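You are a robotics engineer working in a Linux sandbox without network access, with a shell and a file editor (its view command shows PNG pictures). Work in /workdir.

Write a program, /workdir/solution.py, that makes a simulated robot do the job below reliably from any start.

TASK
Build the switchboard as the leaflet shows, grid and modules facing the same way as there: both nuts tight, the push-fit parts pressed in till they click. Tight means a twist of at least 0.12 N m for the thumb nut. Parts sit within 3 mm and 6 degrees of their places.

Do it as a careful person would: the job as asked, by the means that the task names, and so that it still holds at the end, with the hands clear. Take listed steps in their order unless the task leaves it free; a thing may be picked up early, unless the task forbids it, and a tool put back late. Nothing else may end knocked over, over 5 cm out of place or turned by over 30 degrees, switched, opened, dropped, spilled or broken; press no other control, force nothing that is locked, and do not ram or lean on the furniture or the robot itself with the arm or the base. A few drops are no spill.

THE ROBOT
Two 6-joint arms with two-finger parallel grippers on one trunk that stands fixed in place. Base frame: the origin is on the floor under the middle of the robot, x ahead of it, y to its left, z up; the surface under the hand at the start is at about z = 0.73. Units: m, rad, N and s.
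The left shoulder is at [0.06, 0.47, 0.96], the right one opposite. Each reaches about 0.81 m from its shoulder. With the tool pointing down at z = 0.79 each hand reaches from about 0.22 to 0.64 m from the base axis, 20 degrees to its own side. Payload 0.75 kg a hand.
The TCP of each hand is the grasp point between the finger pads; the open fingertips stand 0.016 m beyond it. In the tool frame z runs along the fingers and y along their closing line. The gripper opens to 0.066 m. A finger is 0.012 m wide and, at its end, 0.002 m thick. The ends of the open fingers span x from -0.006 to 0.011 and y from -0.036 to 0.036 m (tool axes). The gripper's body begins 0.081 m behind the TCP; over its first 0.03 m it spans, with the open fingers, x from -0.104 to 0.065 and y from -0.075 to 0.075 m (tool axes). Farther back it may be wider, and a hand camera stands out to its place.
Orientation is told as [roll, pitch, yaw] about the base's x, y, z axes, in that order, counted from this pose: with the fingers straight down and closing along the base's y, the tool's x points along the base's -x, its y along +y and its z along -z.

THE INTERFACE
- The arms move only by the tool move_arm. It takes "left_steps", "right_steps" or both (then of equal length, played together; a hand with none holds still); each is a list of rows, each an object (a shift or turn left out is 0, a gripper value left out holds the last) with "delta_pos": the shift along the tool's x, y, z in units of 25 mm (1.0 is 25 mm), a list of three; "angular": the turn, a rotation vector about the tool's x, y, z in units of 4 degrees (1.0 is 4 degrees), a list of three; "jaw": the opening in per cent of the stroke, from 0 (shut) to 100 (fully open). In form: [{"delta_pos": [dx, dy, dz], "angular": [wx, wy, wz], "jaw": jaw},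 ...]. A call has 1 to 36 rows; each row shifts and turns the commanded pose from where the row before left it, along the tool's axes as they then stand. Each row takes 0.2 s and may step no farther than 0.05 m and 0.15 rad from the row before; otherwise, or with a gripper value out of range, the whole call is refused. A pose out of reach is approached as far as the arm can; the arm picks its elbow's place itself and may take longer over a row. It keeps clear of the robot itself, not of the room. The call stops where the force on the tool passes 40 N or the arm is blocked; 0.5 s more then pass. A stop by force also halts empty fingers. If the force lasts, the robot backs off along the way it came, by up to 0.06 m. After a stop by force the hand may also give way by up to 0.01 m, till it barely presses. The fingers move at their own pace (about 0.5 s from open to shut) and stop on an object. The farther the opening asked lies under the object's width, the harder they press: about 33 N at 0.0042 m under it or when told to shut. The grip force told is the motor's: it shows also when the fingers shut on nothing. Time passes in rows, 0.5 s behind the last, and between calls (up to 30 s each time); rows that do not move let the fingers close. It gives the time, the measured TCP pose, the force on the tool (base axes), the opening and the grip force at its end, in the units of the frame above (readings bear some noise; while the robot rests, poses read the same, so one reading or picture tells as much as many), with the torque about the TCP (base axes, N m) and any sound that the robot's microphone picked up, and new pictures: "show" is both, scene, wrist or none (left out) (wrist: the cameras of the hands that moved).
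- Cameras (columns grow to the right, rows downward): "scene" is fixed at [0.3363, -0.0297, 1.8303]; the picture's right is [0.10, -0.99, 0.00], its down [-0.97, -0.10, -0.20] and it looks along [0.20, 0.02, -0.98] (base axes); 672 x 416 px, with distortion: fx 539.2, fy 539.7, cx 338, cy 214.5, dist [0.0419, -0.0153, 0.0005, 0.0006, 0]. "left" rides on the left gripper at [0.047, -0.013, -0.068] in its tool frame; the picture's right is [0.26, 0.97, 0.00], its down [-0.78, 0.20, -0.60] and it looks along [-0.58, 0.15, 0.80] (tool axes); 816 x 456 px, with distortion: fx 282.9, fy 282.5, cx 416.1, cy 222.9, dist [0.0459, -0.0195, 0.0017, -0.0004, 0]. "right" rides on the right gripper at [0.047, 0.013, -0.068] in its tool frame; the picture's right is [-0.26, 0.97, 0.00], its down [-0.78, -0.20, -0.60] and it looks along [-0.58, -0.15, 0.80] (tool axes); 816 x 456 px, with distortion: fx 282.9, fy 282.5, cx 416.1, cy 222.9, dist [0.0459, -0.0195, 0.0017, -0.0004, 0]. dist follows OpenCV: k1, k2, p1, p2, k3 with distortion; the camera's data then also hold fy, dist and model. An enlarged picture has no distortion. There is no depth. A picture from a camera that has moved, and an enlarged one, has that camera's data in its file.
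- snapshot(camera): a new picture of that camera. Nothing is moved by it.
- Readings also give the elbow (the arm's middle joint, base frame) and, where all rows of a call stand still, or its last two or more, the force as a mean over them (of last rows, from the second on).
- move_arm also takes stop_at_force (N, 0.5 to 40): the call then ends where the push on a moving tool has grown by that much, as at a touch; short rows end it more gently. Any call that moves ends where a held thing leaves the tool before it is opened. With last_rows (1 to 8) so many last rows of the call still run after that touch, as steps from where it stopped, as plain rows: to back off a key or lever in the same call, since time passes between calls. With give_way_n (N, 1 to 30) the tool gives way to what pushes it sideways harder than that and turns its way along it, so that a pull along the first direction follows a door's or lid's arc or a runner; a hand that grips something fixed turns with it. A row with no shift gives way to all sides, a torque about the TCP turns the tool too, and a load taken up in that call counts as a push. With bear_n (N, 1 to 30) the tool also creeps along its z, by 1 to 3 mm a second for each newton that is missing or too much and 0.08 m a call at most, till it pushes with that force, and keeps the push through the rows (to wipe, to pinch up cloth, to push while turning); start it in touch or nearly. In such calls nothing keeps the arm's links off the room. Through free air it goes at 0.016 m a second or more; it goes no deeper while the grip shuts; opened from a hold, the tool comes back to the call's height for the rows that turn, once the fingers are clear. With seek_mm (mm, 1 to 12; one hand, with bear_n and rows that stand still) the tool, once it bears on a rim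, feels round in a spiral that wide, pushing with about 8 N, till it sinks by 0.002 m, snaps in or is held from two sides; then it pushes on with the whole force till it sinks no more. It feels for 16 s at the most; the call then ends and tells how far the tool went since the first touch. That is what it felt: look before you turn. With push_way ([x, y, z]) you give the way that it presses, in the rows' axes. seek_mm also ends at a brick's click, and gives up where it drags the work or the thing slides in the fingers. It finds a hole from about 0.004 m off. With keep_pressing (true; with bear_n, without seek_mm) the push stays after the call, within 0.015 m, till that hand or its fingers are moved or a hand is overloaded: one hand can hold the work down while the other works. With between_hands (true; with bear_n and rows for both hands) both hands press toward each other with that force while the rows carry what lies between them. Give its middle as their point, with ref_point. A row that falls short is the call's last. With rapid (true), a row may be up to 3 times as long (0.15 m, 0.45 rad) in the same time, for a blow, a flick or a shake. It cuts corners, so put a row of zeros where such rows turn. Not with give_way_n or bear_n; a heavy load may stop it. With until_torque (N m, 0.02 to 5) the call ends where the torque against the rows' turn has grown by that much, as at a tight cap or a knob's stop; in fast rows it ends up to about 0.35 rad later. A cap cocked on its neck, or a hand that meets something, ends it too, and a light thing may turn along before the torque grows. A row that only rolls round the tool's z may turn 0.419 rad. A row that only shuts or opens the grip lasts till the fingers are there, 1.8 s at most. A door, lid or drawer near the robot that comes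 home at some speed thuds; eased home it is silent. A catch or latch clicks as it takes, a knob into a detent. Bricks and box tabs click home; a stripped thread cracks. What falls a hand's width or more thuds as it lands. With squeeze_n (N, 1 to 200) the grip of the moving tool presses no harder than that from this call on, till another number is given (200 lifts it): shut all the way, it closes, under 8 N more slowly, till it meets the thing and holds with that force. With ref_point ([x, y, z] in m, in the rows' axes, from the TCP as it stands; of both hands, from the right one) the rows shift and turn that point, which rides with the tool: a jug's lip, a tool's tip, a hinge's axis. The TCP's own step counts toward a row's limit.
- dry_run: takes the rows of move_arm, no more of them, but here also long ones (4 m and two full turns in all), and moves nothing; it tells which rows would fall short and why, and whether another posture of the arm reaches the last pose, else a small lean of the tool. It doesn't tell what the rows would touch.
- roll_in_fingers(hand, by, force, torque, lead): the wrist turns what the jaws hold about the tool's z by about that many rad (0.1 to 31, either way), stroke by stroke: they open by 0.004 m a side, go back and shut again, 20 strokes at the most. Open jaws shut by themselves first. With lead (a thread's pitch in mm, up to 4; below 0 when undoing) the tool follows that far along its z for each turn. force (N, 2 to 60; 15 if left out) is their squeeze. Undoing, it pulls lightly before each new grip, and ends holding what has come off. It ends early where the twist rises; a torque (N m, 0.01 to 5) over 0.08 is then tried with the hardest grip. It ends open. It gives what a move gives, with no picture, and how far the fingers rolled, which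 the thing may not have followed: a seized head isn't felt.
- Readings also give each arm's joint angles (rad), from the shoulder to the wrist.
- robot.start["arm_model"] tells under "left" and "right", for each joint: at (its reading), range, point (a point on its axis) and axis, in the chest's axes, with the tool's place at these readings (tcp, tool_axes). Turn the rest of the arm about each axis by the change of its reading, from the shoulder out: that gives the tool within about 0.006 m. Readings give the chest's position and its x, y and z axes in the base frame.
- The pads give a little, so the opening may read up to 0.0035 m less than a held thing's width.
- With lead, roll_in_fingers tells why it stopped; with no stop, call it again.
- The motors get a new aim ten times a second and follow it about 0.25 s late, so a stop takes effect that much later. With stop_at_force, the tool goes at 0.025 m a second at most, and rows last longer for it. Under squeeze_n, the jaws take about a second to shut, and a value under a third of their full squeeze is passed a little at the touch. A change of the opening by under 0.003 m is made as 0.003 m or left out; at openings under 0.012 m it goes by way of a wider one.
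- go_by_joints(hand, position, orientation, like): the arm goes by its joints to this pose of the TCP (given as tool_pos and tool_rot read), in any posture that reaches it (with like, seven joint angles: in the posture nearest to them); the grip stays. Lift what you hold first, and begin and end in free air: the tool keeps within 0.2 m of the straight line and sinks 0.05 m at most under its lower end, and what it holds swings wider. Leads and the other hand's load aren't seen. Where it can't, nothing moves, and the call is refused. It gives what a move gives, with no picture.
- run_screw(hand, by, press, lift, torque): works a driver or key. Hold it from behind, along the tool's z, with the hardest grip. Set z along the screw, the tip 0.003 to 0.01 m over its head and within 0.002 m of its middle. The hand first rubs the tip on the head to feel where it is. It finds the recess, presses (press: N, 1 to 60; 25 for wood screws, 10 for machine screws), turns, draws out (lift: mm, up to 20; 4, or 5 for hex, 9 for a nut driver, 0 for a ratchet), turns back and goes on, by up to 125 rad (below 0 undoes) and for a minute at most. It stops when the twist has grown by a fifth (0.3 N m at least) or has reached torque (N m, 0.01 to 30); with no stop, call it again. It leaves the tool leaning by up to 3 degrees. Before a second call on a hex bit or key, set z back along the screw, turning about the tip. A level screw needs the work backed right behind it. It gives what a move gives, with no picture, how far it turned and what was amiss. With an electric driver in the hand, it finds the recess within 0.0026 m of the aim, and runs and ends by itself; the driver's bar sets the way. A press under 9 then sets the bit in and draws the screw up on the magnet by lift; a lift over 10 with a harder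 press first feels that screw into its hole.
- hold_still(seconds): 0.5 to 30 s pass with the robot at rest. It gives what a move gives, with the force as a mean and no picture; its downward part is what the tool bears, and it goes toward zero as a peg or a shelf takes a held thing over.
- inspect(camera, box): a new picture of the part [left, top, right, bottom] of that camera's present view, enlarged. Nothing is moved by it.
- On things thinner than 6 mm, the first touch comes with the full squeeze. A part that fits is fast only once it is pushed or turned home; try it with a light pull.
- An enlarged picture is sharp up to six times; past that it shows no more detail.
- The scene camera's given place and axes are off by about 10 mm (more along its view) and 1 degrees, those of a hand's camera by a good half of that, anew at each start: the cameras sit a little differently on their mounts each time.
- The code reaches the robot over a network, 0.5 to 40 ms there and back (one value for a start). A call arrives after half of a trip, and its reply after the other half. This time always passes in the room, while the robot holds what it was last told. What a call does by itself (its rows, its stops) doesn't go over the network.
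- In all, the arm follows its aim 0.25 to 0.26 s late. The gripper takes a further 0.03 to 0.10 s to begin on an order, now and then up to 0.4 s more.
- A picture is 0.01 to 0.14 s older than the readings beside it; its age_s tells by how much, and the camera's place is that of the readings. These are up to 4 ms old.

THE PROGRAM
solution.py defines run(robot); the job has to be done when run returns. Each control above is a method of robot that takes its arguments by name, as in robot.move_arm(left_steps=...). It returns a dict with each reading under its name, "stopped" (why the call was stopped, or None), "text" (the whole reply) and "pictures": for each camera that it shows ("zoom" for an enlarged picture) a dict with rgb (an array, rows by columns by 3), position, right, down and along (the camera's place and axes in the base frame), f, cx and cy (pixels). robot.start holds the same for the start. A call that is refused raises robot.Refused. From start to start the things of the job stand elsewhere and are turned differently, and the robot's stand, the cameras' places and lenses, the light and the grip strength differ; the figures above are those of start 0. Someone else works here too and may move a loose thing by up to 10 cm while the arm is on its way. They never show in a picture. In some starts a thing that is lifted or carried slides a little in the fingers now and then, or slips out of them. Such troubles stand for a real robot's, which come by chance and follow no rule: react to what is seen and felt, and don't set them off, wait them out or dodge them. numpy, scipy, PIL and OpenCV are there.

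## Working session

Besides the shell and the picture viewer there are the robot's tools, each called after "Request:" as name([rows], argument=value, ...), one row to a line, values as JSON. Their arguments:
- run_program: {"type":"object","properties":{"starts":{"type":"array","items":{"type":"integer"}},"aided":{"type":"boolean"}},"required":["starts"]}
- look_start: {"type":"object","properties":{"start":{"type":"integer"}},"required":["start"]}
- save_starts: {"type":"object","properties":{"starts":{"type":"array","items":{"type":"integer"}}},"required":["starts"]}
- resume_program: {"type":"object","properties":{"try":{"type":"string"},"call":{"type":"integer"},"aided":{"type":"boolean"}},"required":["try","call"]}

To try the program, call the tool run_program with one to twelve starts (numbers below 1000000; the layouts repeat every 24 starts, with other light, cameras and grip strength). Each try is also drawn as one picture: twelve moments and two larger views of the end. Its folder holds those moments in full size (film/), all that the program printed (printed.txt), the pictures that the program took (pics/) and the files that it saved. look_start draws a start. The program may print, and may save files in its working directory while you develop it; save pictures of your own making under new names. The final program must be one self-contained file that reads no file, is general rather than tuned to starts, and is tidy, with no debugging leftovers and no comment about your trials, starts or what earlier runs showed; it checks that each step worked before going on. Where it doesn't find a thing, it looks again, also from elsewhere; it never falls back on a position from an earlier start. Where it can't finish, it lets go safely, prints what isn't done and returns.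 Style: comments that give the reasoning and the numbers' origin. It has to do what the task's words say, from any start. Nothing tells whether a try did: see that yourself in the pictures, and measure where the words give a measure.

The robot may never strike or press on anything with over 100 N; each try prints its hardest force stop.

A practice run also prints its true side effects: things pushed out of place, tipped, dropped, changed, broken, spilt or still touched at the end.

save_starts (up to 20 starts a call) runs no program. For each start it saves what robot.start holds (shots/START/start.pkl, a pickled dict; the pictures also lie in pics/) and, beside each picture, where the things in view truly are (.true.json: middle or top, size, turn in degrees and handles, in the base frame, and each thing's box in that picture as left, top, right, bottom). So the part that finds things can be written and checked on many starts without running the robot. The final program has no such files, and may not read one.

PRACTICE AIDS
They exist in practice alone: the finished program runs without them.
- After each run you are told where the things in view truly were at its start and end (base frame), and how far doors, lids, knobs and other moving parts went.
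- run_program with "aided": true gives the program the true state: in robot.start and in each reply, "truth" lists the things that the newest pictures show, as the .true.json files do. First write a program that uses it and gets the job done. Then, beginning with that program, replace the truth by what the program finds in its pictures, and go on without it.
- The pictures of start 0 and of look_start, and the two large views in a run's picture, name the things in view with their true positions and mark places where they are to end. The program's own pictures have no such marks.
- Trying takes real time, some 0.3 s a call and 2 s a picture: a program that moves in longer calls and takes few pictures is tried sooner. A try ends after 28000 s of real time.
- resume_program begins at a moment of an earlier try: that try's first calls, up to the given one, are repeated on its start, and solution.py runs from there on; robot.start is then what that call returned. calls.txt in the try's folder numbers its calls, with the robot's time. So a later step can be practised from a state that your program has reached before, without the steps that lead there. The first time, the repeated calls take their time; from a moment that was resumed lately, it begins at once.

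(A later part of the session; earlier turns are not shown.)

```bash
cd /workdir && cat src/70_build.py
```

```text
# --------------------------------------------------------------------------------------
# Building.
# --------------------------------------------------------------------------------------

# Heights over its seat (mm): where a part meets its socket, and how far the hand brings it down. A nut
# meets its thread at 5; under 4.5 the fingers that hold the cover would stand on the modules.
HEIGHTS = {"grid": (15, 0.5), "nut": (11, 6), "cover": (4, 5.5), "knob": (8, 0),
           **dict.fromkeys(BARS, (6.5, 0)), **dict.fromkeys(MODULES, (12, 0))}
WOUND = 2.8  # rad that the wrist can roll either way
TIGHT = 0.19  # N m, as a mean of three readings: the 0.12 that are asked, 0.04 of the wrist's own friction, and a margin


class Builder(Hands):
    def base_of(self, part):
        """The part that this one is fitted into."""
        kind = "grid" if part.kind in MODULES | {"cover"} else "regulator" if part.kind == "knob" else "case"
        return next(other for other in self.parts if other.kind == kind)

    def home_of(self, part):
        base = self.base_of(part)
        return base.T @ inv(base.seat) @ self.seat_of(part)

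    def height_of(self, part):
        return part.p[2] - self.home_of(part)[2, 3]

    def insert(self, arm, part):
        """Brings the held part into its socket and lets go; True if that is all that it needs."""
        base, (entry, depth) = self.base_of(part), np.array(HEIGHTS[part.kind]) * MM
        facing = min(turns_of(part.kind, np.eye(4)), key=lambda F: strain(arm, self.home_of(part) @ F @ inv(part.local)))

        def over(height):
            return raised(self.home_of(part), height) @ facing @ inv(part.local)

        def misfit():
            """Looks, and gives how far the part's corners are beside their places."""
            self.verify(arm, base, self.regard(arm, part))
            if part.kind in ROUND:
                return norm((part.p - self.home_of(part)[:3, 3])[:2])
            foot = part.shape.hull * (1, 1, 0)
            return np.abs(apply(inv(self.home_of(part)) @ part.T, foot) - foot)[:, :2].max()

        self.travel(arm, over(entry + 30 * MM))
        arm.clicked = False
        misfit()
        arm.follow(arm.line(over(entry + 9 * MM), 8 * MM))
        misfit()
        for _ in range(4):
            for count in range(6):
                arm.land(over(entry + 3.5 * MM))
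                # The sockets leave 0.5 mm a side, and their rounded edges lead a little more.
                if misfit() < (0.45 + 0.1 * count) * MM:
                    break
            arm.land(over(max(entry - 4 * MM, depth)), run_up=False)
            misfit()
            if depth > entry or self.height_of(part) < entry - 2 * MM:
                break
        else:
            raise Setback(f"the {part.kind} stays on the rim of its socket")
        if depth < entry:
            arm.follow(arm.line(over(depth), 3 * MM))
        if depth == 0:
            self.click(arm, part)
        arm.regain()
        part.seat = self.seat_of(part)
        self.withdraw(arm, part, arm.clicked or part is self.grid)
        return arm.clicked or part is self.grid

    def withdraw(self, arm, part, home):
        """Leaves a part in the case, at home or above it; the touch may have shifted the case a little."""
        part.put(self.base_of(part), self.home_of(part), spread_of((0.6, 0.6, 0.2), (0.1, 0.1, 0.4)))
        if not home:
            part.put(part.parent, raised(part.T, (5 if part.kind == "nut" else 2) * MM), spread_of((0.6, 0.6, 2), 1))
        self.case.doubt(on_table(2, 1))
        self.let_go(arm, 6 * MM)
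        arm.grip(50 * MM)
        self.expect(arm, part)

    def click(self, arm, part):
        """Presses harder and harder; push fits take up to 25 N, and the robot stops at 40."""
        for force in range(0, 33, 4):
            if arm.clicked or arm.force[2] > 33 or not arm.push(force, part.p):
                break

    def press(self, part):
        """Presses a part home with both fingertips, near the edges of its top where it has no controls."""
        _, arm, grasp = self.fitting_holds(part)[0]
        facing = min(turns_of(part.kind, np.eye(4)), key=lambda F: strain(arm, part.T @ F @ grasp.T))
        points = apply(grasp.T, hand_points(0))
        top = facing @ raised(grasp.T, part.shape.solids[0].corners[:, 2].max() - points[:, 2].min())
        self.travel(arm, raised(part.T @ top, 15 * MM), grasp.width - 7 * MM)
        self.expect(arm, part)
        arm.clicked = False
        arm.reach(raised(part.T @ top, 3 * MM), 1 * MM)
        arm.land(part.T @ top, run_up=False)
        self.click(arm, part)
        arm.regain()
        arm.follow(arm.line(raised(arm.goal, 5 * MM)))
        self.withdraw(arm, part, arm.clicked)
        if not arm.clicked:
            raise Setback(f"the {part.kind} did not click")

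    def tighten(self, nut):
        """Runs a nut down in strokes of nearly a turn, about seven of them, and then tightens it."""
        arm = min(self.arms, key=lambda a: norm(nut.p - a.stand.p))

        def astride(wrist, inward=0.0):
            T = pose(self.home_of(nut)[:3, 3] + UP * (3.5 * MM + TIP[2]), DOWN)
            return T @ pose(R=rz(wrist - arm.sign * arm.angles_for(T)[5])) @ pose((-inward, 0, 0))

        def straddle(T):
            if arm.miss(T) > 1.3 * MM and not arm.reach(T, 0.8 * MM):
                raise Setback("the fingers did not get round the nut")
            arm.regain()

        def release():
            arm.grip(30 * MM, squeeze_n=200)
            self.case.doubt(on_table(1.5, 1))
            nut.doubt(spread_of((0, 0, 0.6), 0))
            self.expect(arm, nut)

        self.travel(arm, raised(astride(-WOUND), 20 * MM), 30 * MM)
        self.expect(arm, nut)
        snug = tight = False
        for _ in range(14):
            if snug or self.height_of(nut) < 0.15 * MM:
                # The wrist's axis runs near the pads' edge; under the full twist the nut needs their middle.
                straddle(astride(min(arm.sign * arm.aim[5], WOUND - 0.8), 2.5 * MM))
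                tight = self.twist(arm)
                release()
                if tight:
                    break
            straddle(astride(arm.sign * arm.aim[5]))
            arm.roll(-WOUND - arm.sign * arm.aim[5])
            straddle(astride(-WOUND))
            # A light grip lets the pads slip before the fast stroke could strip the thread.
            arm.grip(0, squeeze_n=16)
            snug = not arm.roll(2 * WOUND, 0.4 if self.height_of(nut) > 1.3 * MM else 0.2, until_torque=0.06)
            release()
        self.let_go(arm, 0)
        if not tight or self.height_of(nut) > 1.5 * MM:
            raise Setback("the nut did not come tight on the grid")

    def twist(self, arm):
        """Turns a nut in small steps with the full grip; a seated one resists by about 1 N m a radian."""
        arm.grip(0, squeeze_n=200)
        torques = []
        # The pads slip over the knurl's corners and bite again on its flats; under 13 mm they are sliding off.
        while len(torques) < 15 and sum(torques[-3:]) < 3 * TIGHT and arm.gap > 13 * MM:
            arm.roll(0.05)
            torques.append(arm.torque[2])
        return sum(torques[-3:]) >= 3 * TIGHT

    def advance(self):
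        """Does the leaflet's next step, or one thing that has to come before it."""
        for part in self.loose():
            if part.fallen:
                return self.move_aside([part])
        kind, seat = self.to_do[0]
        part = next((part for part in self.known() if part.seat is seat), None)
        done = False
        if part is None:
            parts = [part for part in self.known() if part.kind == kind and part.parent is None]
            if not parts or self.case.lost or self.case.missed:
                raise Setback(f"the {'case' if parts else kind} is not to be seen")
            for large in self.case, parts[0]:
                if large.kind in LARGE and self.is_far(large):
                    others = self.in_the_way(large)
                    return self.move_aside(others) if others else self.pull_in(large)
            options = [(hold, part) for part in parts for hold in self.holds(part, self.fitting_holds(part))[:1]]
            hold, part = min(options, key=lambda option: option[0].cost, default=(None, None))
            if not hold or hold.cost > 5:
                return self.move_aside(parts)
            self.pick(part, hold)
            done = self.insert(hold.arm, part)
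        if not done:
            part.tries += 1
            # A part that will not go home is taken out and put in anew; a nut that is on its stud stays there.
            if part.tries > 2 and (kind != "nut" or part.missed):
                return part.mislay()
            (self.tighten if kind == "nut" else self.press)(part)
        self.to_do.pop(0)

    def free_hands(self):
        """After a setback: lifts the hands clear, and sets down what they still hold."""
        for arm in self.arms:
            part = self.held(arm)
            if part and arm.gap > self.gripped - 4 * MM:
                arm.follow(arm.line(raised(arm.goal, 30 * MM), 8 * MM))
                hold = Hold(0, arm, Grasp(inv(part.local), arm.gap, arm.gap + 12 * MM, 0))
                self.set_down(arm, part, self.spot_for(part, [hold])[1])
            elif arm not in self.parked:
                if part:
                    part.mislay()
                self.let_go(arm, 6 * MM)

    def prepare(self):
        self.survey()
        for arm in self.arms:
            self.calibrate(arm)

    def take_stock(self):
        """Surveys the table, and looks more closely and from elsewhere for what has fallen or is lost."""
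        self.survey()
        for part in self.parts:
            if part.guesses or part.lost and part.fallen and not part.sought:
                self.examine(part)
        if any(part.lost and (not part.sought or part.kind in ("case", self.to_do[0][0])) for part in self.parts):
            self.scout()
        for part in self.parts:
            part.sought = part.lost

    def build(self):
        """Works through the leaflet; a step is given up after ten setbacks or thirty moves."""
        moves, setback = 0, False
        while self.to_do and self.setbacks < 10 and moves < 30:
            steps = len(self.to_do)
            try:
                if setback:
                    self.free_hands()
                self.take_stock()
                self.advance()
                setback = False
            except Setback as error:
                print(f"Setback: {error}.")
                setback = True
            moves, self.setbacks = (moves + 1, self.setbacks + setback) if len(self.to_do) == steps else (0, 0)
        for arm in self.arms:
            self.park(arm)
```

```bash
cd /workdir && cat src/00_head.py src/40_arm.py
```

```text
"""Builds the switchboard."""
import collections
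import functools
import itertools

import cv2
import numpy as np
from scipy.linalg import block_diag
from scipy.spatial import ConvexHull, cKDTree
from scipy.spatial.transform import Rotation

MM = 0.001
DEG = np.pi / 180
TABLE = 0.73  # height of the table top, from the task
UP = np.array([0.0, 0.0, 1.0])
AXES = np.kron(np.eye(3), [[1], [-1]]) + 0.0


# --------------------------------------------------------------------------------------
# Poses are 4 x 4 matrices; a twist is (shift, rotation vector) about a named point.
# --------------------------------------------------------------------------------------

def turn(vector):
    return cv2.Rodrigues(np.asarray(vector, float))[0]


def turn_of(R):
    return Rotation.from_matrix(R[:3, :3]).as_rotvec()


def rx(a):
    c, s = np.cos(a), np.sin(a)
    return np.array([[1.0, 0, 0], [0, c, -s], [0, s, c]])


def ry(a):
    c, s = np.cos(a), np.sin(a)
    return np.array([[c, 0, s], [0, 1.0, 0], [-s, 0, c]])


def rz(a):
    c, s = np.cos(a), np.sin(a)
    return np.array([[c, -s, 0], [s, c, 0], [0, 0, 1.0]])


def pose(p=(0, 0, 0), R=None):
    T = np.eye(4)
    T[:3, 3] = p
    if R is not None:
        T[:3, :3] = R
    return T


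def inv(T):
    return pose(-T[:3, :3].T @ T[:3, 3], T[:3, :3].T)


def apply(T, points):
    return np.asarray(points, float) @ T[:3, :3].T + T[:3, 3]


def raised(T, dz):
    return pose(UP * dz) @ T


def twist_pose(twist, about):
    R = turn(twist[3:])
    return pose(about + twist[:3] - R @ about, R)


def twist_of(D, about):
    return np.r_[apply(D, about) - about, turn_of(D)]


def yaw_of(T):
    return np.arctan2(T[1, 0] - T[0, 1], T[0, 0] + T[1, 1])


def tilt_of(T):
    return np.arccos(np.clip(T[2, 2], -1, 1))


def wrap(angle, period=2 * np.pi):
    return (angle + period / 2) % period - period / 2


def norm(v):
    return np.linalg.norm(v, axis=-1)


def unit(v):
    return v / np.maximum(norm(v), 1e-12)[..., None]


def spread_of(mm, degrees):
    """A twist's standard deviations, each given for all three axes or axis by axis."""
    return np.r_[np.ones(3) * mm * MM, np.ones(3) * degrees * DEG]


def lattice(low, high, pace):
    return np.array(list(itertools.product(*[np.linspace(a, b, int(np.ceil((b - a) / pace)) + 1) for a, b in zip(low, high)])))


def flat(T):
    """The pose of a part that stands on the table under T."""
    return pose((T[0, 3], T[1, 3], TABLE), rz(yaw_of(T)))


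def stands(T):
    return tilt_of(T) < 3 * DEG and T[2, 3] < TABLE + 2 * MM


def on_table(mm, degrees):
    return spread_of((mm, mm, 0.05), (0.05, 0.05, degrees))


# --------------------------------------------------------------------------------------
# The arms. Lengths and joint ranges are those of robot.start["arm_model"].
# --------------------------------------------------------------------------------------

UPPER_ARM, ELBOW_BEND, FOREARM, HAND = np.hypot(0.05955, 0.3), np.arctan2(0.05955, 0.3), 0.3, 0.1997
# Kept off the joints' stops, and off the straight elbow and wrist where a joint loses its say.
LOWEST, HIGHEST = np.array([[-1.6, -0.8, 0.5, -1.5, 0.25, -2.95], [1.6, 1.18, 2.7, 1.5, 2.1, 2.95]])
STIFFNESS = np.array([400, 230, 650, 45, 180, 10])  # N m/rad, from readings while pressing on the table
STROKE = 0.066
DOWN = np.diag([-1.0, 1, -1])
TIP = np.array([3.8, 0, 16]) * MM  # midway between the fingertips, in the tool's frame


class Setback(Exception):
    """A step did not come out as it should; it is worth looking again and retrying."""


class Joints(Frame):
    """The tool as seen from the shoulder; its six errors are the zero points of the joints."""

    def __init__(self, chart, stand, sign):
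        self.sign, self.zeros, self.angles, self.rest = sign, np.zeros(6), np.zeros(6), np.eye(4)
        super().__init__(chart, stand, np.eye(4), np.array([0.012, 0.012, 0.015, 0.04, 0.05, 0.03]))

    def forward(self, q):
        """The tool's pose, and each joint's axis with a point on it."""
        upper = rz(self.sign * q[0]) @ ry(q[1])
        fore = upper @ ry(q[2]) @ rz(self.sign * q[3])
        R = fore @ ry(q[4]) @ rz(self.sign * q[5])
        elbow = UPPER_ARM * (upper @ ry(ELBOW_BEND))[:, 2]
        wrist = elbow + FOREARM * fore[:, 2]
        axes = [self.sign * UP, upper[:, 1], upper[:, 1], self.sign * fore[:, 2], fore[:, 1], self.sign * R[:, 2]]
        return pose(wrist + HAND * R[:, 2], R), np.array(axes), np.array([0 * UP, 0 * UP, elbow, wrist, wrist, wrist])

    def backward(self, T):
        """The angles for a pose or an array of poses, elbow up; beyond reach the elbow comes out straight."""
        x, y, z = np.moveaxis(T[..., :3, 3] - HAND * T[..., :3, 2], -1, 0)
        swing = np.arctan2(y, x)
        bend = np.arccos(np.clip((x * x + y * y + z * z - UPPER_ARM ** 2 - FOREARM ** 2) / (2 * UPPER_ARM * FOREARM), -1, 1))
        rise = np.arctan2(np.hypot(x, y), z) - np.arctan2(FOREARM * np.sin(bend), UPPER_ARM + FOREARM * np.cos(bend))
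        # The tool's three axes as seen along the forearm's own three.
        ahead, left, up = np.moveaxis(T[..., :3, :3], (-2, -1), (0, 1))
        out, side = np.cos(swing) * ahead + np.sin(swing) * left, np.cos(swing) * left - np.sin(swing) * ahead
        c, s = np.cos(rise + bend), np.sin(rise + bend)
        under, along = c * out - s * up, s * out + c * up
        return np.stack([self.sign * swing, rise - ELBOW_BEND, bend + ELBOW_BEND, self.sign * np.arctan2(side[2], under[2]),
                         np.arccos(np.clip(along[2], -1, 1)), self.sign * np.arctan2(along[1], -along[0])], -1)

    def read(self, angles, T):
        # The angles are rounded more coarsely than the pose; `rest` makes up the difference.
        self.angles, self.rest = angles, inv(self.forward(angles)[0]) @ T
        self.correct(np.zeros(6))

    def own_slopes(self, about):
        _, axes, points = self.forward(self.angles + self.zeros)
        stand = self.parent.T
        axes = axes @ stand[:3, :3].T
        return np.c_[np.cross(axes, about - apply(stand, points)), axes].T

    def correct(self, change):
        self.zeros = self.zeros + change
        self.local = self.forward(self.angles + self.zeros)[0] @ self.rest


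class Arm:
    """Moves the tool to true poses, allowing for what the chart knows and for the joints' friction."""

    def __init__(self, robot, chart, side):
        self.robot, self.side, self.sign = robot, side, 1.0 if side == "right" else -1.0
        self.shoulder = pose((0.06, -0.47 * self.sign, 0.96))
        self.stand = Frame(chart, None, self.shoulder, spread_of((7, 4, 4), 0.5))
        self.joints = Joints(chart, self.stand, self.sign)
        self.tool = Frame(chart, self.joints, np.eye(4), np.zeros(6))
        self.clicked = False  # a push fit was heard to snap, and not to pop out again
        self.take(robot.start)
        mount = inv(self.reading) @ Picture(robot.start["pictures"][side]).T
        self.camera = Frame(chart, self.tool, self.tool.T @ mount, spread_of(4.5, 0.35))
        self.regain()

    def take(self, reply):
        def value(name):
            return np.array(reply[f"{self.side}_{name}"], float)
        self.reply = reply
        heard = str(reply.get("heard", ""))
        if "snap" in heard or "pop" in heard:
            self.clicked = heard.rfind("snap") > heard.rfind("pop")
        self.reading = pose(value("tool_pos"), Rotation.from_euler("xyz", value("tool_rot")).as_matrix() @ DOWN)
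        self.force, self.torque, self.gap = value("force"), value("torque"), float(value("finger_gap"))
        # The third of the seven angles belongs to no joint.
        self.joints.read(np.delete(value("joint angles"), 2), inv(self.shoulder) @ self.reading)
        # The encoders count in steps of 1.5 mrad, which leaves this much open at each new pose.
        self.tool.put(self.joints, self.joints.T, spread_of(0.35, 0.08))
        self.tool.shape = finger_shape(round(self.gap, 4))

    @property
    def angles(self):
        return self.angles_for(self.tool.T)

    def angles_for(self, T):
        return self.joints.backward(inv(self.stand.T) @ T)

    def pose_for(self, angles):
        return self.stand.T @ self.joints.forward(angles)[0]

    def margin(self, T):
        """How far (rad) the joints are from their limits in this pose; below 0 it is out of reach."""
        q = self.angles_for(T)
        return np.minimum(q - LOWEST, HIGHEST - q).min(-1)

    def order_for(self, angles):
        """The angles to command so that the joints come to rest at these true ones."""
        self.way = np.clip(self.way + (angles - self.aim) / 0.002, -1, 1)
        self.aim, self.wanted = angles, None
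        # Fitted to readings (mrad): shoulder and elbow sag under the arm's weight, and friction,
        # which grows with that load, stops each joint short on the side that it comes from.
        upper, fore = np.sin(angles[1] + ELBOW_BEND), np.sin(angles[1] + angles[2])
        sag = np.array([0, 1.3 + 19.6 * upper + 11.5 * fore, 0.5 + 8.2 * fore, 0, 0, 0])
        friction = np.array([2.7, 2.6 + 14.1 * upper + 8.3 * fore, 4 + 4.6 * fore, 3.2, 4.2, 3.7])
        return angles - self.joints.zeros + (self.way * friction - sag) / 1000

    def set_joints(self, angles):
        """A short move by the joints. It repeats to 0.3 mm, where rows end up to 1 mm off."""
        order = self.order_for(angles)
        self.command = self.shoulder @ self.joints.forward(order)[0]
        turned = Rotation.from_matrix(self.command[:3, :3] @ DOWN).as_euler("xyz")
        try:
            self.take(self.robot.go_by_joints(hand=self.side, position=self.command[:3, 3].tolist(),
                                              orientation=turned.tolist(), like=np.insert(order, 2, 0).tolist()))
        except self.robot.Refused as refusal:
            self.aim, self.command = self.angles, self.reading
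            raise Setback(f"the {self.side} arm cannot go there") from refusal

    def rest(self):
        """The joints creep on for 0.3 s after a move, and pictures are up to 0.14 s old."""
        self.take(self.robot.hold_still(seconds=0.5))

    def regain(self):
        """Commands the pose that the tool has. Rows add to the command, which is unknown after a stop."""
        self.aim, self.way, self.trim = self.angles, np.zeros(6), np.zeros(6)
        self.set_joints(self.aim)

    def rows_to(self, order):
        """Rows from the commanded pose to that of new angles, within the limits of 0.05 m and 0.15 rad."""
        before, self.command = self.command, self.shoulder @ self.joints.forward(order)[0]
        step = inv(before) @ self.command
        n = int(max(norm(step[:3, 3]) / 0.048, norm(turn_of(step)) / 0.145)) + 1
        each = turn_of(step) / n
        return [{"delta_pos": (turn(-each * k) @ step[:3, 3] / n / 0.025).tolist(), "angular": (each / (4 * DEG)).tolist()}
                for k in range(n)]

    def send(self, rows, gap=None, **options):
        """Plays rows; False if they were cut short."""
        if gap is not None:
            rows[0] = dict(rows[0], jaw=float(np.clip(100 * gap / STROKE, 0, 100)))
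        for first in range(0, len(rows), 36):
            self.take(self.robot.move_arm(**{f"{self.side}_steps": rows[first:first + 36]}, **options))
            if self.reply["stopped"] or "out of reach" in self.reply["text"]:
                self.regain()
                return False
        return True

    def follow(self, poses, gap=None, **options):
        return self.send([row for T in poses for row in self.rows_to(self.order_for(self.angles_for(T)))], gap, **options)

    def grip(self, gap, **options):
        return self.send([{}], gap, **options)

    @property
    def goal(self):
        return self.pose_for(self.aim)

    def line(self, T, step=20 * MM, start=None):
        """Poses on the straight way to T, slowing down toward its end."""
        start = self.goal if start is None else start
        twist = twist_of(T @ inv(start), start[:3, 3])
        n = int(1.3 * max(norm(twist[:3]) / step, norm(twist[3:]) / 0.1)) + 1
        return [twist_pose(twist * (1 - (1 - k / n) ** 1.5), start[:3, 3]) @ start for k in range(1, n + 1)]

    def arc(self, start, end, step):
        """Poses between two others by turning the joints evenly, at a steady height of the tips."""
        a, b = self.angles_for(start), self.angles_for(end)
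        low, high = apply(start, TIP)[2], apply(end, TIP)[2]
        n = int(1.3 * max(norm(end[:3, 3] - start[:3, 3]) / step, np.abs(b - a).max() / 0.16)) + 1
        shares = [0.5 * k / n + 0.25 - 0.25 * np.cos(np.pi * k / n) for k in range(1, n + 1)]
        poses = [self.pose_for(a + share * (b - a)) for share in shares]
        return [raised(T, max(0.0, low + share * (high - low) - apply(T, TIP)[2])) for T, share in zip(poses, shares)]

    def miss(self, T):
        """How far the tool is from T, as the way that a point 30 mm from the tips has yet to go."""
        twist = twist_of(T @ inv(self.tool.T), apply(T, TIP))
        return np.hypot(norm(twist[:3]), 30 * MM * norm(twist[3:]))

    def counted(self, angles):
        """The pose that the encoders give at these true angles."""
        return self.shoulder @ self.joints.forward(angles - self.joints.zeros)[0]

    def land(self, T, run_up=True):
        """Comes down to a pose close by, trimmed by what the joints missed in the landing just before."""
        if self.wanted is not None:
            short = twist_of(self.wanted @ inv(self.counted(self.angles)), apply(self.wanted, TIP))
            self.trim = np.clip(self.trim + 0.6 * short, -spread_of(4, 1), spread_of(4, 1))
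        end = self.angles_for(twist_pose(self.trim, apply(T, TIP)) @ T)
        if run_up:
            # Every joint turns at least 4 mrad, so that its friction ends on a known side.
            run = self.angles_for(T) - self.angles_for(raised(T, 4 * MM))
            self.set_joints(end - np.where(run < 0, -1, 1) * np.maximum(np.abs(run), 0.004))
        self.set_joints(end)
        self.rest()
        self.wanted = self.counted(self.angles_for(T))

    def reach(self, T, within):
        """Lands until the tool is that near to T; False if it stays 2 mm farther off."""
        for count in range(4):
            self.land(T, run_up=count > 0)
            if self.miss(T) < within:
                break
        return self.miss(T) < within + 2 * MM

    def push(self, force, point):
        """Commands each joint as far beyond its aim as it takes to bear straight down on a point."""
        aim = self.aim
        order = self.order_for(aim - force * self.joints.own_slopes(point)[2] / STIFFNESS)
        self.aim = aim
        return self.send(self.rows_to(order))

    def roll(self, angle, pace=0.4, **options):
        """Turns the last joint alone, clockwise as seen from above."""
        rows = int(abs(angle) / pace) + 1
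        self.command = self.command @ pose(R=rz(angle))
        self.aim = self.aim + np.r_[np.zeros(5), self.sign * angle]
        return self.send([{"angular": [0, 0, angle / rows / (4 * DEG)]}] * rows, **options)

    def picture(self):
        picture = Picture(self.robot.snapshot(camera=self.side)["pictures"][self.side])
        picture.T = self.camera.T
        return picture
```

```bash
cd /workdir && cat src/60_bench.py src/68_hands.py
```

```text
# --------------------------------------------------------------------------------------
# The bench: both arms, and where the parts are.
# --------------------------------------------------------------------------------------

KIT = [*LARGE, *[kind for kind, _, _ in WINDOWS], *BARS, "knob", "nut", "nut"]
# All that a hand can hide from the scene camera, with that camera's error added.
HAND_BLOCK = Shape([Solid([(x * a, y * b, z) for x, y, z in ((25, 55, 30), (110, 95, -70), (110, 60, -230))
                           for a in (-1, 1) for b in (-1, 1)], BLACK)], 4)
# Places (x, y on the arm's own side, degrees toward the middle) from which a hand camera overlooks the table.
LOOKOUTS = [(0.45, 0.15, 17), (0.52, 0.33, 85), (0.3, 0.33, 70), (0.28, 0.42, 0)]


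class Part(Frame):
    def __init__(self, chart, kind):
        super().__init__(chart, None, np.eye(4), np.zeros(6), SHAPES[kind])
        self.kind = kind
        self.lost = True  # its pose is unknown
        self.fallen = False  # it may lie anyhow, and on other parts
        self.sought = False  # the hand cameras have looked for it in vain
        self.earlier = self.whence = None  # the last scene picture from before it was lost, and its place then
        self.guesses = []  # rival poses that a second view has yet to decide between
        self.score = 0.0  # how well it agreed with the last picture that had it in view
        self.missed = False  # the last picture that should have shown it did not
        self.seat = np.eye(4) if kind == "case" else None  # the seat in the case that it has been put in
        self.tries = 0  # how often it has been pressed or turned there

    def mislay(self):
        """Notes that the part has fallen, somewhere near its last pose."""
        self.put(None, raised(self.T, min(0.0, TABLE + 0.03 - self.p[2])), np.zeros(6))
        self.lost, self.fallen, self.seat, self.tries = True, True, None, 0


class Bench:
    def __init__(self, robot):
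        self.robot, self.chart = robot, Chart()
        self.arms = [Arm(robot, self.chart, side) for side in ("left", "right")]
        self.scene = Frame(self.chart, None, Picture(robot.start["pictures"]["scene"]).T, spread_of((10, 10, 20), 1))
        self.parts = [Part(self.chart, kind) for kind in KIT]
        self.case, self.grid, self.cover = self.parts[:3]
        self.parked = set()

    def known(self):
        return [part for part in self.parts if not part.lost]

    def loose(self):
        return [part for part in self.known() if part.parent is None and part.kind not in LARGE]

    def bodies(self, *but):
        return [part.body for part in self.known() if part not in but]

    def held(self, arm):
        return next((part for part in self.known() if part.parent is arm.tool), None)

    def cross(self, arm, T, gap=None):
        """Goes up, across with 18 mm to spare over the tallest part, and down to T."""
        load, arm.trim = self.held(arm), np.zeros(6)
        points = hand_points(arm.gap)
        if load:
            points = np.vstack([points, apply(load.local, load.shape.hull)])
        level = max([TABLE + 0.05] + [apply(U, shape.hull)[:, 2].max() for shape, U in self.bodies(load)]) + 18 * MM
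        start, end = (raised(U, max(0.0, level - apply(U, points)[:, 2].min())) for U in (arm.goal, T))
        poses = arm.line(start) + arm.arc(start, end, (28 if load else 40) * MM)
        if end[2, 3] > T[2, 3]:
            poses += [end] + arm.line(T, start=end)
        if not arm.follow(poses, gap):
            raise Setback(f"the {load.kind} slipped out of the fingers" if load and arm.gap < 5 * MM
                          else f"the {arm.side} arm was stopped on its way")

    def park(self, arm):
        """Takes the arm out of the other one's way and of the scene camera's view."""
        if arm not in self.parked:
            self.cross(arm, tool_at((0.33, -0.49 * arm.sign, TABLE + 0.14), 0))
            self.parked.add(arm)

    def travel(self, arm, T, gap=None):
        for other in self.arms:
            if other is not arm:
                self.park(other)
        self.parked.discard(arm)
        self.cross(arm, T, gap)

    def study(self, picture, camera, hiding):
        for part in self.known():
            part.doubt(spread_of((0.1, 0.1, 0.01), (0.01, 0.01, 0.05)))
        scores = self.chart.learn(picture, camera, self.known(), hiding)
        seen = set()
        for part, score in scores.items():
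            part.score = score
            # A part in its seat vouches for those that it is fitted to, which it may hide.
            while score > AGREES and isinstance(part, Part):
                seen.add(part)
                part = part.parent
        for part in seen | {part for part in scores if picture.scale(part.p) < 0.9 * MM}:
            part.missed = part not in seen
        return seen

    def look(self, arm):
        """Takes a hand picture and gives the parts that are where the chart has them."""
        self.view = arm.picture()
        return self.study(self.view, arm.camera, [arm.tool.body])

    def zoom(self, wide, point, radius):
        """An enlarged scene picture round a point, with about 0.5 mm to a pixel."""
        wide.T = self.scene.T
        half = np.minimum(wide.size / wide.size[1] * max(0.1, radius + 0.02) / wide.scale(point), wide.size / 2 - 1)
        middle = np.clip(wide.project(point), half, wide.size - 1 - half)
        reply = self.robot.inspect(camera="scene", box=[round(v) for v in np.r_[middle - half, middle + half]])
        picture = Picture(reply["pictures"]["zoom"])
        picture.T = self.scene.T
        return picture

    def adopt(self, part, T, camera):
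        part.lost = part.missed = False
        part.fallen = not stands(T)
        part.put(None, T, spread_of(10, 6) if part.fallen else on_table(50, 10))
        if part.fallen and apply(T, part.shape.hull)[:, 2].min() < TABLE + 2 * MM:
            part.put(None, T, spread_of((10, 10, 0.7), 4))
        self.chart.tie(part, camera)

    def search(self, wide, camera, hiding):
        """Looks for the lost parts in a picture, the large ones first."""
        self.search_standing(wide, camera, hiding)
        for part in self.parts:
            if part.lost:
                self.search_fallen(part, wide, camera, hiding)

    def search_standing(self, wide, camera, hiding):
        def lost(kind):
            return next((part for part in self.parts if part.lost and not part.fallen and part.kind == kind), None)
        # A side of a fallen part can pass for a smaller one that stands.
        wary = 0.15 * any(part.lost and part.fallen for part in self.parts)
        for wanted in filter(lost, dict.fromkeys(KIT)):
            shape = SHAPES[wanted]
            for place in likely_places(wide, shape, self.bodies() + hiding, 20):
                if not lost(wanted):
                    break
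                picture = self.zoom(wide, place, 1.3 * shape.radius) if camera is self.scene else wide
                score, T = outline_near(picture, wanted, place, self.bodies() + hiding)
                if score < 0.3 or picture.scale(place) > 1.2 * MM:
                    continue
                score, share, kind, T = identify(picture, wanted, T, self.bodies() + hiding)
                free = room(apply(T, shape.points), self.bodies()) > -2 * MM
                if lost(kind) and free and convincing(score - wary, share - wary):
                    self.adopt(lost(kind), T, camera)

    def search_fallen(self, part, wide, camera, hiding):
        shape, bodies, last = part.shape, self.bodies(), apply(part.T, part.shape.middle)
        change, places, guesses = changes(self.overview, part.earlier or self.overview), [], []

        def plausible(guess):
            """Among so many poses, false ones fit on other things; but there the scene is as it was before."""
            points = apply(guess.T, shape.middle + 0.7 * (shape.points - shape.middle))
            pixels = self.overview.project(points)
            shown = self.overview.inside(pixels) & (cast(self.overview.eye, unit(points - self.overview.eye), self.hands)[3] < 0)
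            if not part.earlier or shown.mean() < 0.5 or norm(points.mean(0) - part.whence) < shape.radius:
                return convincing(guess.score, guess.share)
            return guess.score > 0.4 and guess.merit > 0.9 and change[tuple(pixels[shown, ::-1].round().astype(int).T)].mean() > 0.45

        for place in itertools.chain(changed_places(self.overview, change, shape, bodies, last, 4), [last],
                                     *[likely_places(wide, shape, bodies + hiding, 2, side) for side in (UP, -UP)]):
            if wide.inside(wide.project(place)) and all(norm(np.cross(place - other, unit(place - wide.eye))) > 0.01 for other in places):
                places.append(place)
                picture = self.zoom(wide, place, 1.3 * shape.radius) if camera is self.scene else wide
                if picture.scale(place) < 1.2 * MM:
                    guesses += filter(plausible, tumbled_near(picture, part.kind, place, bodies, hiding))
                if any(guess.merit > 2.2 for guess in guesses):
                    break
        part.guesses = sorted(guesses, key=lambda guess: -guess.merit)[:12]
        if guesses:
            self.adopt(part, part.guesses[0].T, camera)

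    def confirm(self, wide, hiding):
        """Checks each known part that the scene camera has in view."""
        seen = set()
        for part in self.known():
            if part not in seen and part.parent is None and wide.inside(wide.project(part.p)):
                seen |= self.study(self.zoom(wide, part.p, part.shape.radius), self.scene, hiding)
        for part in seen:
            part.missed = False

    def survey(self):
        """Brings the chart up to date: anything loose may have been moved meanwhile."""
        for arm in self.arms:
            self.park(arm)
        hands = self.hands = [(HAND_BLOCK, arm.tool.T) for arm in self.arms]
        wide = self.overview = Picture(self.robot.snapshot(camera="scene")["pictures"]["scene"])
        wide.T = self.scene.T
        self.confirm(wide, hands)
        # Once the case carries other parts it no longer looks like itself, and is followed from where it was.
        laden = any(part.parent is self.case for part in self.parts)
        for mm in 10, 30:
            if laden and self.case.missed:
                self.case.doubt(on_table(mm, mm / 3))
                self.confirm(wide, hands)
        for part in self.parts[laden:]:
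            part.lost |= part.missed and part.parent is None
        if len(self.known()) < len(KIT):
            self.search(wide, self.scene, hands)
            self.confirm(wide, hands)
        for part in self.known():
            if not part.guesses:
                part.earlier, part.whence = wide, apply(part.T, part.shape.middle)

    def lookout(self, arm, x, y, degrees):
        self.travel(arm, tool_at((x, -arm.sign * y, TABLE + 0.13), arm.sign * degrees * DEG), STROKE)
        return self.look(arm)

    def scout(self):
        """Looks with the hand cameras for what the scene camera did not find."""
        for place, arm in itertools.product(LOOKOUTS, self.arms):
            if len(self.known()) < len(KIT):
                self.lookout(arm, *place)
                self.search(self.view, arm.camera, [arm.tool.body])

    def calibrate(self, arm):
        """Finds where the hand camera sits by the fingers in its picture, then the arm's errors by the parts."""
        picture = arm.picture()
        starts = [arm.tool.T @ pose(shift) for shift in itertools.product((-7 * MM, 0, 7 * MM), repeat=3)]
        _, T = max((settle(picture, arm.tool.shape, T, [spread_of(3, 0.01)]) for T in starts), key=lambda fit: fit[0])
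        arm.camera.local = inv(T) @ arm.camera.T
        self.chart.learn(picture, arm.camera, [arm.tool])
        arm.grip(STROKE / 2)
        self.chart.learn(arm.picture(), arm.camera, [arm.tool])
        for place in LOOKOUTS[:2]:
            self.lookout(arm, *place)


# --------------------------------------------------------------------------------------
# Handling: picking parts up, setting them down, and pulling the large ones nearer.
# --------------------------------------------------------------------------------------

class Hands(Planner):
    def expect(self, arm, part):
        self.verify(arm, part, self.look(arm))

    def verify(self, arm, part, seen):
        """If a part agrees poorly with the last picture, it or the case that it is in may have been nudged."""
        if part not in seen or part.score < 0.6:
            (part if part.parent is None else self.case).doubt(on_table(5, 3))
            # The dark sides of fallen parts show poorly in the hand's shadow.
            if part not in self.study(self.view, arm.camera, [arm.tool.body]) and not (part.fallen and part.score > 0.33):
                part.missed = True
                raise Setback(f"the {part.kind} is not where it was")

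    def regard(self, arm, part):
        """A look that also measures how the part sits in the fingers; it may have slid between them, or out."""
        part.doubt(spread_of((0.7, 0.2, 0.7), (0.7, 1.5, 0.7)), arm.tool.T[:3, :3])
        if arm.gap > self.gripped - 3 * MM:
            seen = self.look(arm)
            if part in seen:
                return seen
            pads, others = arm.tool.T @ pose(TIP), self.bodies(part) + [arm.tool.body]
            starts = [pads @ pose((x * MM, 0, z * MM), ry(angle * DEG)) @ inv(pads) @ part.T
                      for x in (-4, 0, 4) for z in (-3, 1, 5) for angle in (-20, -10, 0, 10, 20)]
            score, T = max((settle(self.view, part.shape, T, [spread_of(1.5, 4), spread_of(0.7, 1.5)], others)
                            for T in starts), key=lambda fit: fit[0])
            if score > AGREES:
                part.put(arm.tool, T, spread_of(0.7, 1.5))
                seen = self.study(self.view, arm.camera, [arm.tool.body])
                if part in seen:
                    return seen
        raise Setback(f"the {part.kind} is not in the fingers as it should be")

    def examine(self, part):
        """Looks closely at a fallen part, or for it where it fell; the scene camera cannot tell its height."""
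        back = pose((0.02, 0, -0.13 if part.lost or part.kind in LARGE else -0.09))
        views = [(strain(arm, T) + abs(lean) / 20 + self.whim(), arm, T) for arm in self.arms
                 for yaw, lean in itertools.product(range(0, 360, 30), range(-40, 41, 20))
                 for T in [tool_at(apply(part.T, part.shape.middle), yaw * DEG, lean * DEG) @ back]]
        cost, arm, T = min(views, key=lambda view: view[0])
        if cost == np.inf:
            return
        self.travel(arm, T, STROKE)
        part.lost = True
        self.look(arm)
        others = self.bodies() + [arm.tool.body]
        fits = [settle(self.view, part.shape, guess.T, [on_table(3, 3), on_table(1, 1)], others) for guess in part.guesses]
        both = [(first.merit + second.merit, second.T) for first, second
                in zip(part.guesses, judged(self.view, part.shape, fits, others)) if second.score > 0.3]
        if both:
            self.adopt(part, max(both, key=lambda guess: guess[0])[1], arm.camera)
        else:
            self.search_fallen(part, self.view, arm.camera, [arm.tool.body])
        part.guesses = []
        self.study(self.view, arm.camera, [arm.tool.body])

    def pick(self, part, hold):
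        _, arm, grasp = hold
        # Wide open, the fingers hide less of the part.
        self.travel(arm, short_of(part.T @ grasp.T, 45 * MM), max(grasp.opening, 40 * MM))
        self.expect(arm, part)
        arm.follow(arm.line(short_of(part.T @ grasp.T, 16 * MM), 12 * MM), grasp.opening)
        self.expect(arm, part)
        if not arm.reach(part.T @ grasp.T, 1.3 * MM):
            raise Setback(f"the fingers did not get round the {part.kind}")
        arm.grip(0)
        # The pads give by up to 3.5 mm.
        if not -4.5 * MM < arm.gap - grasp.width < 2 * MM:
            arm.grip(grasp.opening)
            raise Setback(f"the fingers did not close on the {part.kind}")
        self.gripped = arm.gap
        # The closing fingers centre the part between them.
        aside = apply(inv(arm.tool.T) @ part.T @ grasp.T, TIP)[1]
        part.put(arm.tool, pose(-aside * arm.tool.T[:3, 1]) @ part.T, spread_of(1, 2))
        arm.follow(arm.line(raised(arm.goal, 20 * MM), 8 * MM))
        self.regard(arm, part)

    def let_go(self, arm, by=10 * MM):
        """Opens the fingers by so much and lifts them clear."""
        arm.grip(arm.gap + by, squeeze_n=200)
        arm.follow(arm.line(raised(arm.goal, 40 * MM), 12 * MM))

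    def set_down(self, arm, part, T):
        self.travel(arm, raised(T, 15 * MM) @ inv(part.local))
        try:
            self.regard(arm, part)
        except Setback:
            part.fallen = True
        arm.reach(raised(T, 0.5 * MM) @ inv(part.local), 2 * MM)
        part.put(None, flat(part.T), on_table(1.5, 3))
        # How a fallen part has come to lie, and which way it faces, is looked at afresh.
        part.lost = part.fallen
        self.let_go(arm)
        self.look(arm)

    def move_aside(self, parts):
        """Moves the easiest of these parts to a free place, or a neighbour that keeps the fingers from them."""
        neighbours = [other for other in self.loose() if min(norm(other.p - part.p) for part in parts) < 0.08]
        for group in parts, neighbours:
            options = [(holds, part) for part in group for holds in [self.any_holds(part)] if holds]
            if options:
                holds, part = min(options, key=lambda option: option[0][0].cost)
                hold, T = self.spot_for(part, holds)
                self.pick(part, hold)
                return self.set_down(hold.arm, part, T)
        raise Setback(f"the {parts[0].kind} cannot be gripped where it lies")

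    def pull_in(self, part):
        arm, poses, _ = self.haul(part)
        self.travel(arm, raised(poses[0], 50 * MM), STROKE)
        self.expect(arm, part)
        arm, poses, end = self.haul(part, arm)
        pinch = part is self.case
        arm.follow(arm.line(raised(poses[0], 30 * MM), 6 * MM), 36 * MM * pinch)
        if not arm.reach(poses[0], 2 * MM):
            raise Setback(f"the fingers did not get behind the edge of the {part.kind}")
        if pinch:
            # The full squeeze of the slanted pads would tip the case up.
            arm.grip(0, squeeze_n=15)
        arm.follow(poses)
        # The tool trails its command under the pull; it must not catch up as it lifts off.
        trail = (arm.tool.p - poses[-1][:3, 3]) * (1, 1, 0)
        arm.regain()
        part.put(None, pose(trail) @ end, on_table(10, 6))
        arm.follow(arm.line(pose(trail + (0 if pinch else 12 * MM, 0, 0)) @ poses[-1], 5 * MM))
        self.let_go(arm, 20 * MM * pinch)
        arm.follow(arm.line(raised(arm.goal, 50 * MM)), STROKE)
        self.expect(arm, part)
```

```bash
cd /workdir && cat dev/harness.py dev/full.py w/drop.py
```

```text
# ---------------------------------------------------------------- development harness
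import pickle, io, os, re, sys, time, builtins, traceback
np.set_printoptions(precision=2,suppress=True,linewidth=220)
class DEV:
    f=None;calls=0;t=0;job=None;truth=[];log=[];npic=0;loud=True
def say(*a):
    if DEV.f is None: DEV.f=open('out.txt','w')
    builtins.print('%4d %6.1f'%(DEV.calls,DEV.t),*a,file=DEV.f,flush=True)
def print(*a):
    say('PRINT',*a);builtins.print(*a)
class Proxy:
    def __init__(s,robot): s.r=robot;s.start=robot.start;s.Refused=robot.Refused
    def __getattr__(s,name):
        def call(**kw):
            DEV.calls+=1
            o=getattr(s.r,name)(**kw)
            DEV.t=o.get('t',DEV.t)
            if o.get('truth') and o.get('pictures'): DEV.truth=o['truth']
            if name not in('snapshot','inspect'):
                extra=[l for l in o['text'].split('\n') if l.strip() and not re.match(r'(left|right)(_| joints allow)|chest|head pan|t:|stops so far',l)]
                if o['stopped'] or name not in('move_arm','go_by_joints','hold_still') or extra or name=='move_arm' and len(kw)>1 or any('sound' in l or 'heard' in l for l in extra): say('   ',name,{k:v for k,v in kw.items() if 'steps' not in k and k not in('position','orientation','like')},'|',o['stopped'],'|',' / '.join(extra)[:400])
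            return o
        return call
class Pk(pickle.Pickler):
    def persistent_id(s,o):
        if isinstance(o,Proxy): return 'robot'
        if isinstance(o,Picture): return 'none'
        if isinstance(o,type) and globals().get(o.__name__) is o and o.__module__==Pk.__module__: return 'c:'+o.__name__
        if isinstance(o,Shape): return 's:'+next((k for k,v in SHAPES.items() if v is o),'')
def checkpoint(tag):
    say('=====',tag)
    with open('cp_%d.pkl'%DEV.calls,'wb') as f: Pk(f).dump(DEV.job)
def restore(path,robot):
    class U(pickle.Unpickler):
        def persistent_load(s,i): return robot if i=='robot' else None if i=='none' else globals()[i[2:]] if i[0]=='c' else SHAPES.get(i[2:])
    DEV.job=U(open(path,'rb')).load();DEV.calls=int(re.findall(r'cp_(\d+)',path)[0])
    for a in DEV.job.arms: a.tool.shape=finger_shape(round(a.gap,4))
    return DEV.job
def wrap_method(cls,name,after=None,before=None):
    f=getattr(cls,name)
    def g(self,*a,**k):
        b=before(self,*a,**k) if before else None
        r=f(self,*a,**k)
        if after: after(self,r,b,*a,**k)
        return r
    setattr(cls,name,g)
def _sent(arm,r,b,rows,*a,**k):
    tip=apply(arm.tool.T,TIP)
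    if DEV.loud: say('  ',arm.side[0],'%2d'%len(rows),'tip',np.round((tip-[0,0,TABLE])*1e3,1),'err',np.round(twist_of(arm.tool.T@inv(arm.goal),tip)*U6,1),'F',arm.force,'Tz',arm.torque[2],'gap %.1f'%(arm.gap*1e3),'dq',np.round((arm.angles-arm.aim)*1e3).astype(int),'way',np.round(arm.way,1),'trim',np.round(arm.trim*1e3).astype(int))
    DEV.log.append(dict(call=DEV.calls,h=arm.side,command=arm.command,reading=arm.reading,aim=arm.aim,way=arm.way,trim=arm.trim.copy(),true=arm.angles,n=len(rows),F=arm.force))
wrap_method(Arm,'send',_sent)
wrap_method(Arm,'land',lambda arm,r,b,T,*a,**k:say('   land',arm.side[0],'tip',np.round((apply(arm.tool.T,TIP)-[0,0,TABLE])*1e3,1),'miss',np.round(twist_of(arm.tool.T@inv(T),apply(T,TIP))*U6,1),'F',arm.force,'trim',np.round(arm.trim*U6,1),'dq',arm.angles))
def _learnt(chart,scores,T0,picture,camera,frames,hiding=()):
    say('   look',np.round(twist_of(camera.T@inv(T0),apply(T0,[0,0,.09]))*U6,1),' '.join('%s:%d'%(getattr(f,'kind','fingers')[:3],v*100) for f,v in scores.items()),*['HELD %s'%np.round(np.r_[f.local[:3,3],Rotation.from_matrix(DOWN@f.local[:3,:3]).as_euler('zyx')[::-1]]*U6,1) for f in frames if f.parent is camera.parent and f.parent is not None])
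    cv2.imwrite('v%04d.jpg'%DEV.calls,picture.rgb.astype(np.uint8)[:,:,::-1],[cv2.IMWRITE_JPEG_QUALITY,96])
    DEV.log.append(dict(call=DEV.calls,pic={k:v for k,v in picture.__dict__.items() if k not in('rgb','blurs')},parts=[(getattr(f,'kind',None),f.T,scores.get(f)) for f in frames],tool=None if camera.parent is None else camera.parent.T,gap=next((a.gap for a in DEV.job.arms if a.camera is camera),None),truth=DEV.truth))
wrap_method(Chart,'learn',_learnt,lambda chart,picture,camera,*a:camera.T)
def truth(kind=None):
    DEV.job.robot.snapshot(camera='scene')
    for t in DEV.truth:
        if kind and any(k in t['name'] for k in kind.split()): say('   TRUTH',t['name'],t['centre'],t.get('yaw'),t.get('tilt'),t.get('foot_top_z'))
def told(kind):
    for t in DEV.truth:
        if any(k in t['name'] for k in kind.split()): say('   TRUTH',t['name'],t['centre'],t.get('yaw'),t.get('tilt'),t.get('foot_top_z'))
def _announce(name):
    def before(self,*a,**k):
        d=lambda x: '%s@(%d,%d)'%(x.kind,*(x.p[:2]*1e3)) if isinstance(x,Part) else x.side if isinstance(x,Arm) else '%s c%.1f lean%d w%d'%(x.arm.side,x.cost,round(180-tilt_of(x.grasp.T)/DEG),x.grasp.width*1e3) if isinstance(x,Hold) else str(np.round(x[:3,3]*1e3)) if isinstance(x,np.ndarray) and x.shape==(4,4) else ''
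        say('##',name,*map(d,a))
    return before
for _n in 'pick set_down pull_in survey calibrate insert press tighten free_hands examine'.split(): wrap_method(Builder,_n,None,_announce(_n))
wrap_method(Hands,'search',lambda s,r,b,*a:say('## search',b,'still lost',[p.kind for p in s.parts if p.lost]),lambda s,*a:[p.kind for p in s.parts if p.lost])
_tn=tumbled_near
def tumbled_near(picture,kind,place,bodies,hiding):
    t0=time.process_time();R=_tn(picture,kind,place,bodies,hiding);r=tuple(max(R,key=lambda g:g.merit,default=(0,0,0,None))[1:]);DEV.npic+=1
    tr=[t for t in DEV.truth if short(t['name'])==kind and norm((t['centre']-place)[:2])<.05]
    say('   tumbled',DEV.npic,kind,np.round(place*1e3),'%d %d'%(r[0]*100,r[1]*100),*([np.round(apply(r[2],SHAPES[kind].middle)*1e3),'tilt %d'%(tilt_of(r[2])/DEG)] if r[2] is not None else []),'TRUE',[(t['centre'],t.get('tilt')) for t in tr],'%.0fs'%(time.process_time()-t0))
    d={k:v for k,v in picture.__dict__.items() if k!='blurs'};d['rgb']=d['rgb'].astype(np.uint8)
    name=lambda sh:next((k for k,v in SHAPES.items() if v is sh),'block' if sh is HAND_BLOCK else next((a.gap for a in DEV.job.arms if a.tool.shape is sh),None))
    pickle.dump(dict(pic=d,kind=kind,place=place,bodies=[(name(s),T) for s,T in bodies],hiding=[(name(s),T) for s,T in hiding],truth=tr,result=r),open('tn_%04d_%d.pkl'%(DEV.calls,DEV.npic),'wb'))
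    return R
wrap_method(Builder,'adopt',lambda J,r,b,part,T,cam:say('   adopt',part.kind,np.round(apply(T,part.shape.middle)*1e3),'up',T[2,:3]) if DEV.calls>45 else 0)
def rel(J,part,seat):
    D=inv(J.case.T@seat)@part.T;say('   REL',np.round(np.r_[D[:3,3],turn_of(D)]*U6,1))
def _rel(J,r,b,arm,part,*a):
    try: D=inv(J.home_of(part))@part.T
    except (StopIteration,TypeError): return
    if norm(D[:2,3])<.01: say('   REL',part.kind,np.round(np.r_[D[:3,3],Rotation.from_matrix(D[:3,:3]).as_euler('zyx')[::-1]]*U6,1))
wrap_method(Builder,'regard',_rel);wrap_method(Builder,'expect',_rel)
def _adv(J):
    if DEV.truth: truth();audit(J)
    checkpoint('advance %d %s'%(len(STEPS)-len(J.to_do),J.to_do[0][0]))
wrap_method(Builder,'advance',None,_adv)
wrap_method(Builder,'insert',None,lambda J,*a:checkpoint('insert'))
wrap_method(Builder,'withdraw',lambda J,r,b,arm,part,home:[say('   TRUTH',t['name'],t['centre'],t.get('yaw'),t.get('tilt'),t.get('foot_top_z')) for t in DEV.truth if short(t['name'])==part.kind and norm(t['centre']-part.p)<.03])
def audit(J):
    TR=[(short(t['name']),t) for t in DEV.truth if short(t['name']) in SHAPES];out=[]
    for p in J.known():
        c=[(norm(apply(p.T,p.shape.middle)-t['centre']),t) for k,t in TR if k==p.kind]
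        if c:
            e,t=min(c,key=lambda c:c[0]);dy=0 if p.kind in ROUND else wrap(yaw_of(p.T)-t.get('yaw',0)*DEG)/DEG
            if e>.012 or abs(dy)>3: out.append('%s %.0fmm %.0fdeg'%(p.kind,e*1e3,dy))
    say('   AUDIT',out)
def run(robot):
    DEV.truth=robot.start.get('truth',[]);t0=time.time()
    try: main(Proxy(robot))
    except Exception: say(traceback.format_exc());builtins.print(traceback.format_exc()[-600:])
    finally:
        if DEV.job is not None: checkpoint('end')
        pickle.dump(DEV.log,open('log.pkl','wb'));say('real %.0f s, cpu %.0f s'%(time.time()-t0,time.process_time()))
import glob
def main(robot):
    if robot.start.get('t')==0:
        J=DEV.job=Builder(robot);J.prepare()
    else:
        J=restore(open('/workdir/w/resume.txt').read().strip(),robot)
        for a in J.arms:
            p=J.held(a)
            if p:
                try:
                    if J.insert(a,p): J.to_do.pop(0)
                except Setback as e: print('Setback',e);J.free_hands()
    J.build();print('left to do',len(J.to_do))
def toss(J,part,rng,over=None):
    holds=J.any_holds(part)
    if not holds: return False
    hold=holds[0];arm=hold.arm;J.pick(part,hold)
    tip=apply(arm.goal,TIP)
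    if over is not None: tip[:2]=over
    tip[2]=TABLE+(.085 if over is None else .1)
    best=None
    for k in range(200):
        T=tool_at(tip,rng.uniform(-3.14,3.14),rng.choice([-1,1])*rng.uniform(.5,1.1))
        if strain(arm,T)<3 and room(apply(T,hand_points(.06)),J.bodies(part))>.01: best=T;break
    if best is None: best=raised(arm.goal,.04)
    J.travel(arm,best);arm.grip(STROKE);part.mislay();say('## TOSSED',part.kind)
    return True
def recover(J,part):
    setback=None;J.setbacks=0
    for n in range(9):
        try:
            if setback: J.free_hands()
            J.take_stock();truth(part.kind.split()[0] if part.kind in('knob','regulator','pilot','fuse')+BARS else None)
            if not part.fallen and not part.lost: audit(J);say('## RECOVERED',part.kind,n);return True
            if part.lost: break
            checkpoint('right');J.move_aside([part]);setback=None
        except Setback as e: setback=e;say('SETBACK',e);J.setbacks+=1
    say('## FAILED',part.kind);part.fallen=False
    if setback: J.free_hands()
def main(robot):
    J=DEV.job=Builder(robot);J.prepare();J.survey();J.scout()
    rng=np.random.default_rng(int(abs(robot.start['left_tool_pos'][0]*1e4+robot.start['pictures']['scene']['f']*100)))
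    for kind in [*rng.permutation(['knob',rng.choice(BARS),'outlet','regulator','switch',rng.choice(['pilot','fuse'])]),'nut']:
        part=next((p for p in J.loose() if p.kind==kind),None)
        try:
            if not part or not toss(J,part,rng): continue
        except Setback as e: say('SETBACK',e);J.free_hands()
        if not recover(J,part): break
        if DEV.t>800: break
```

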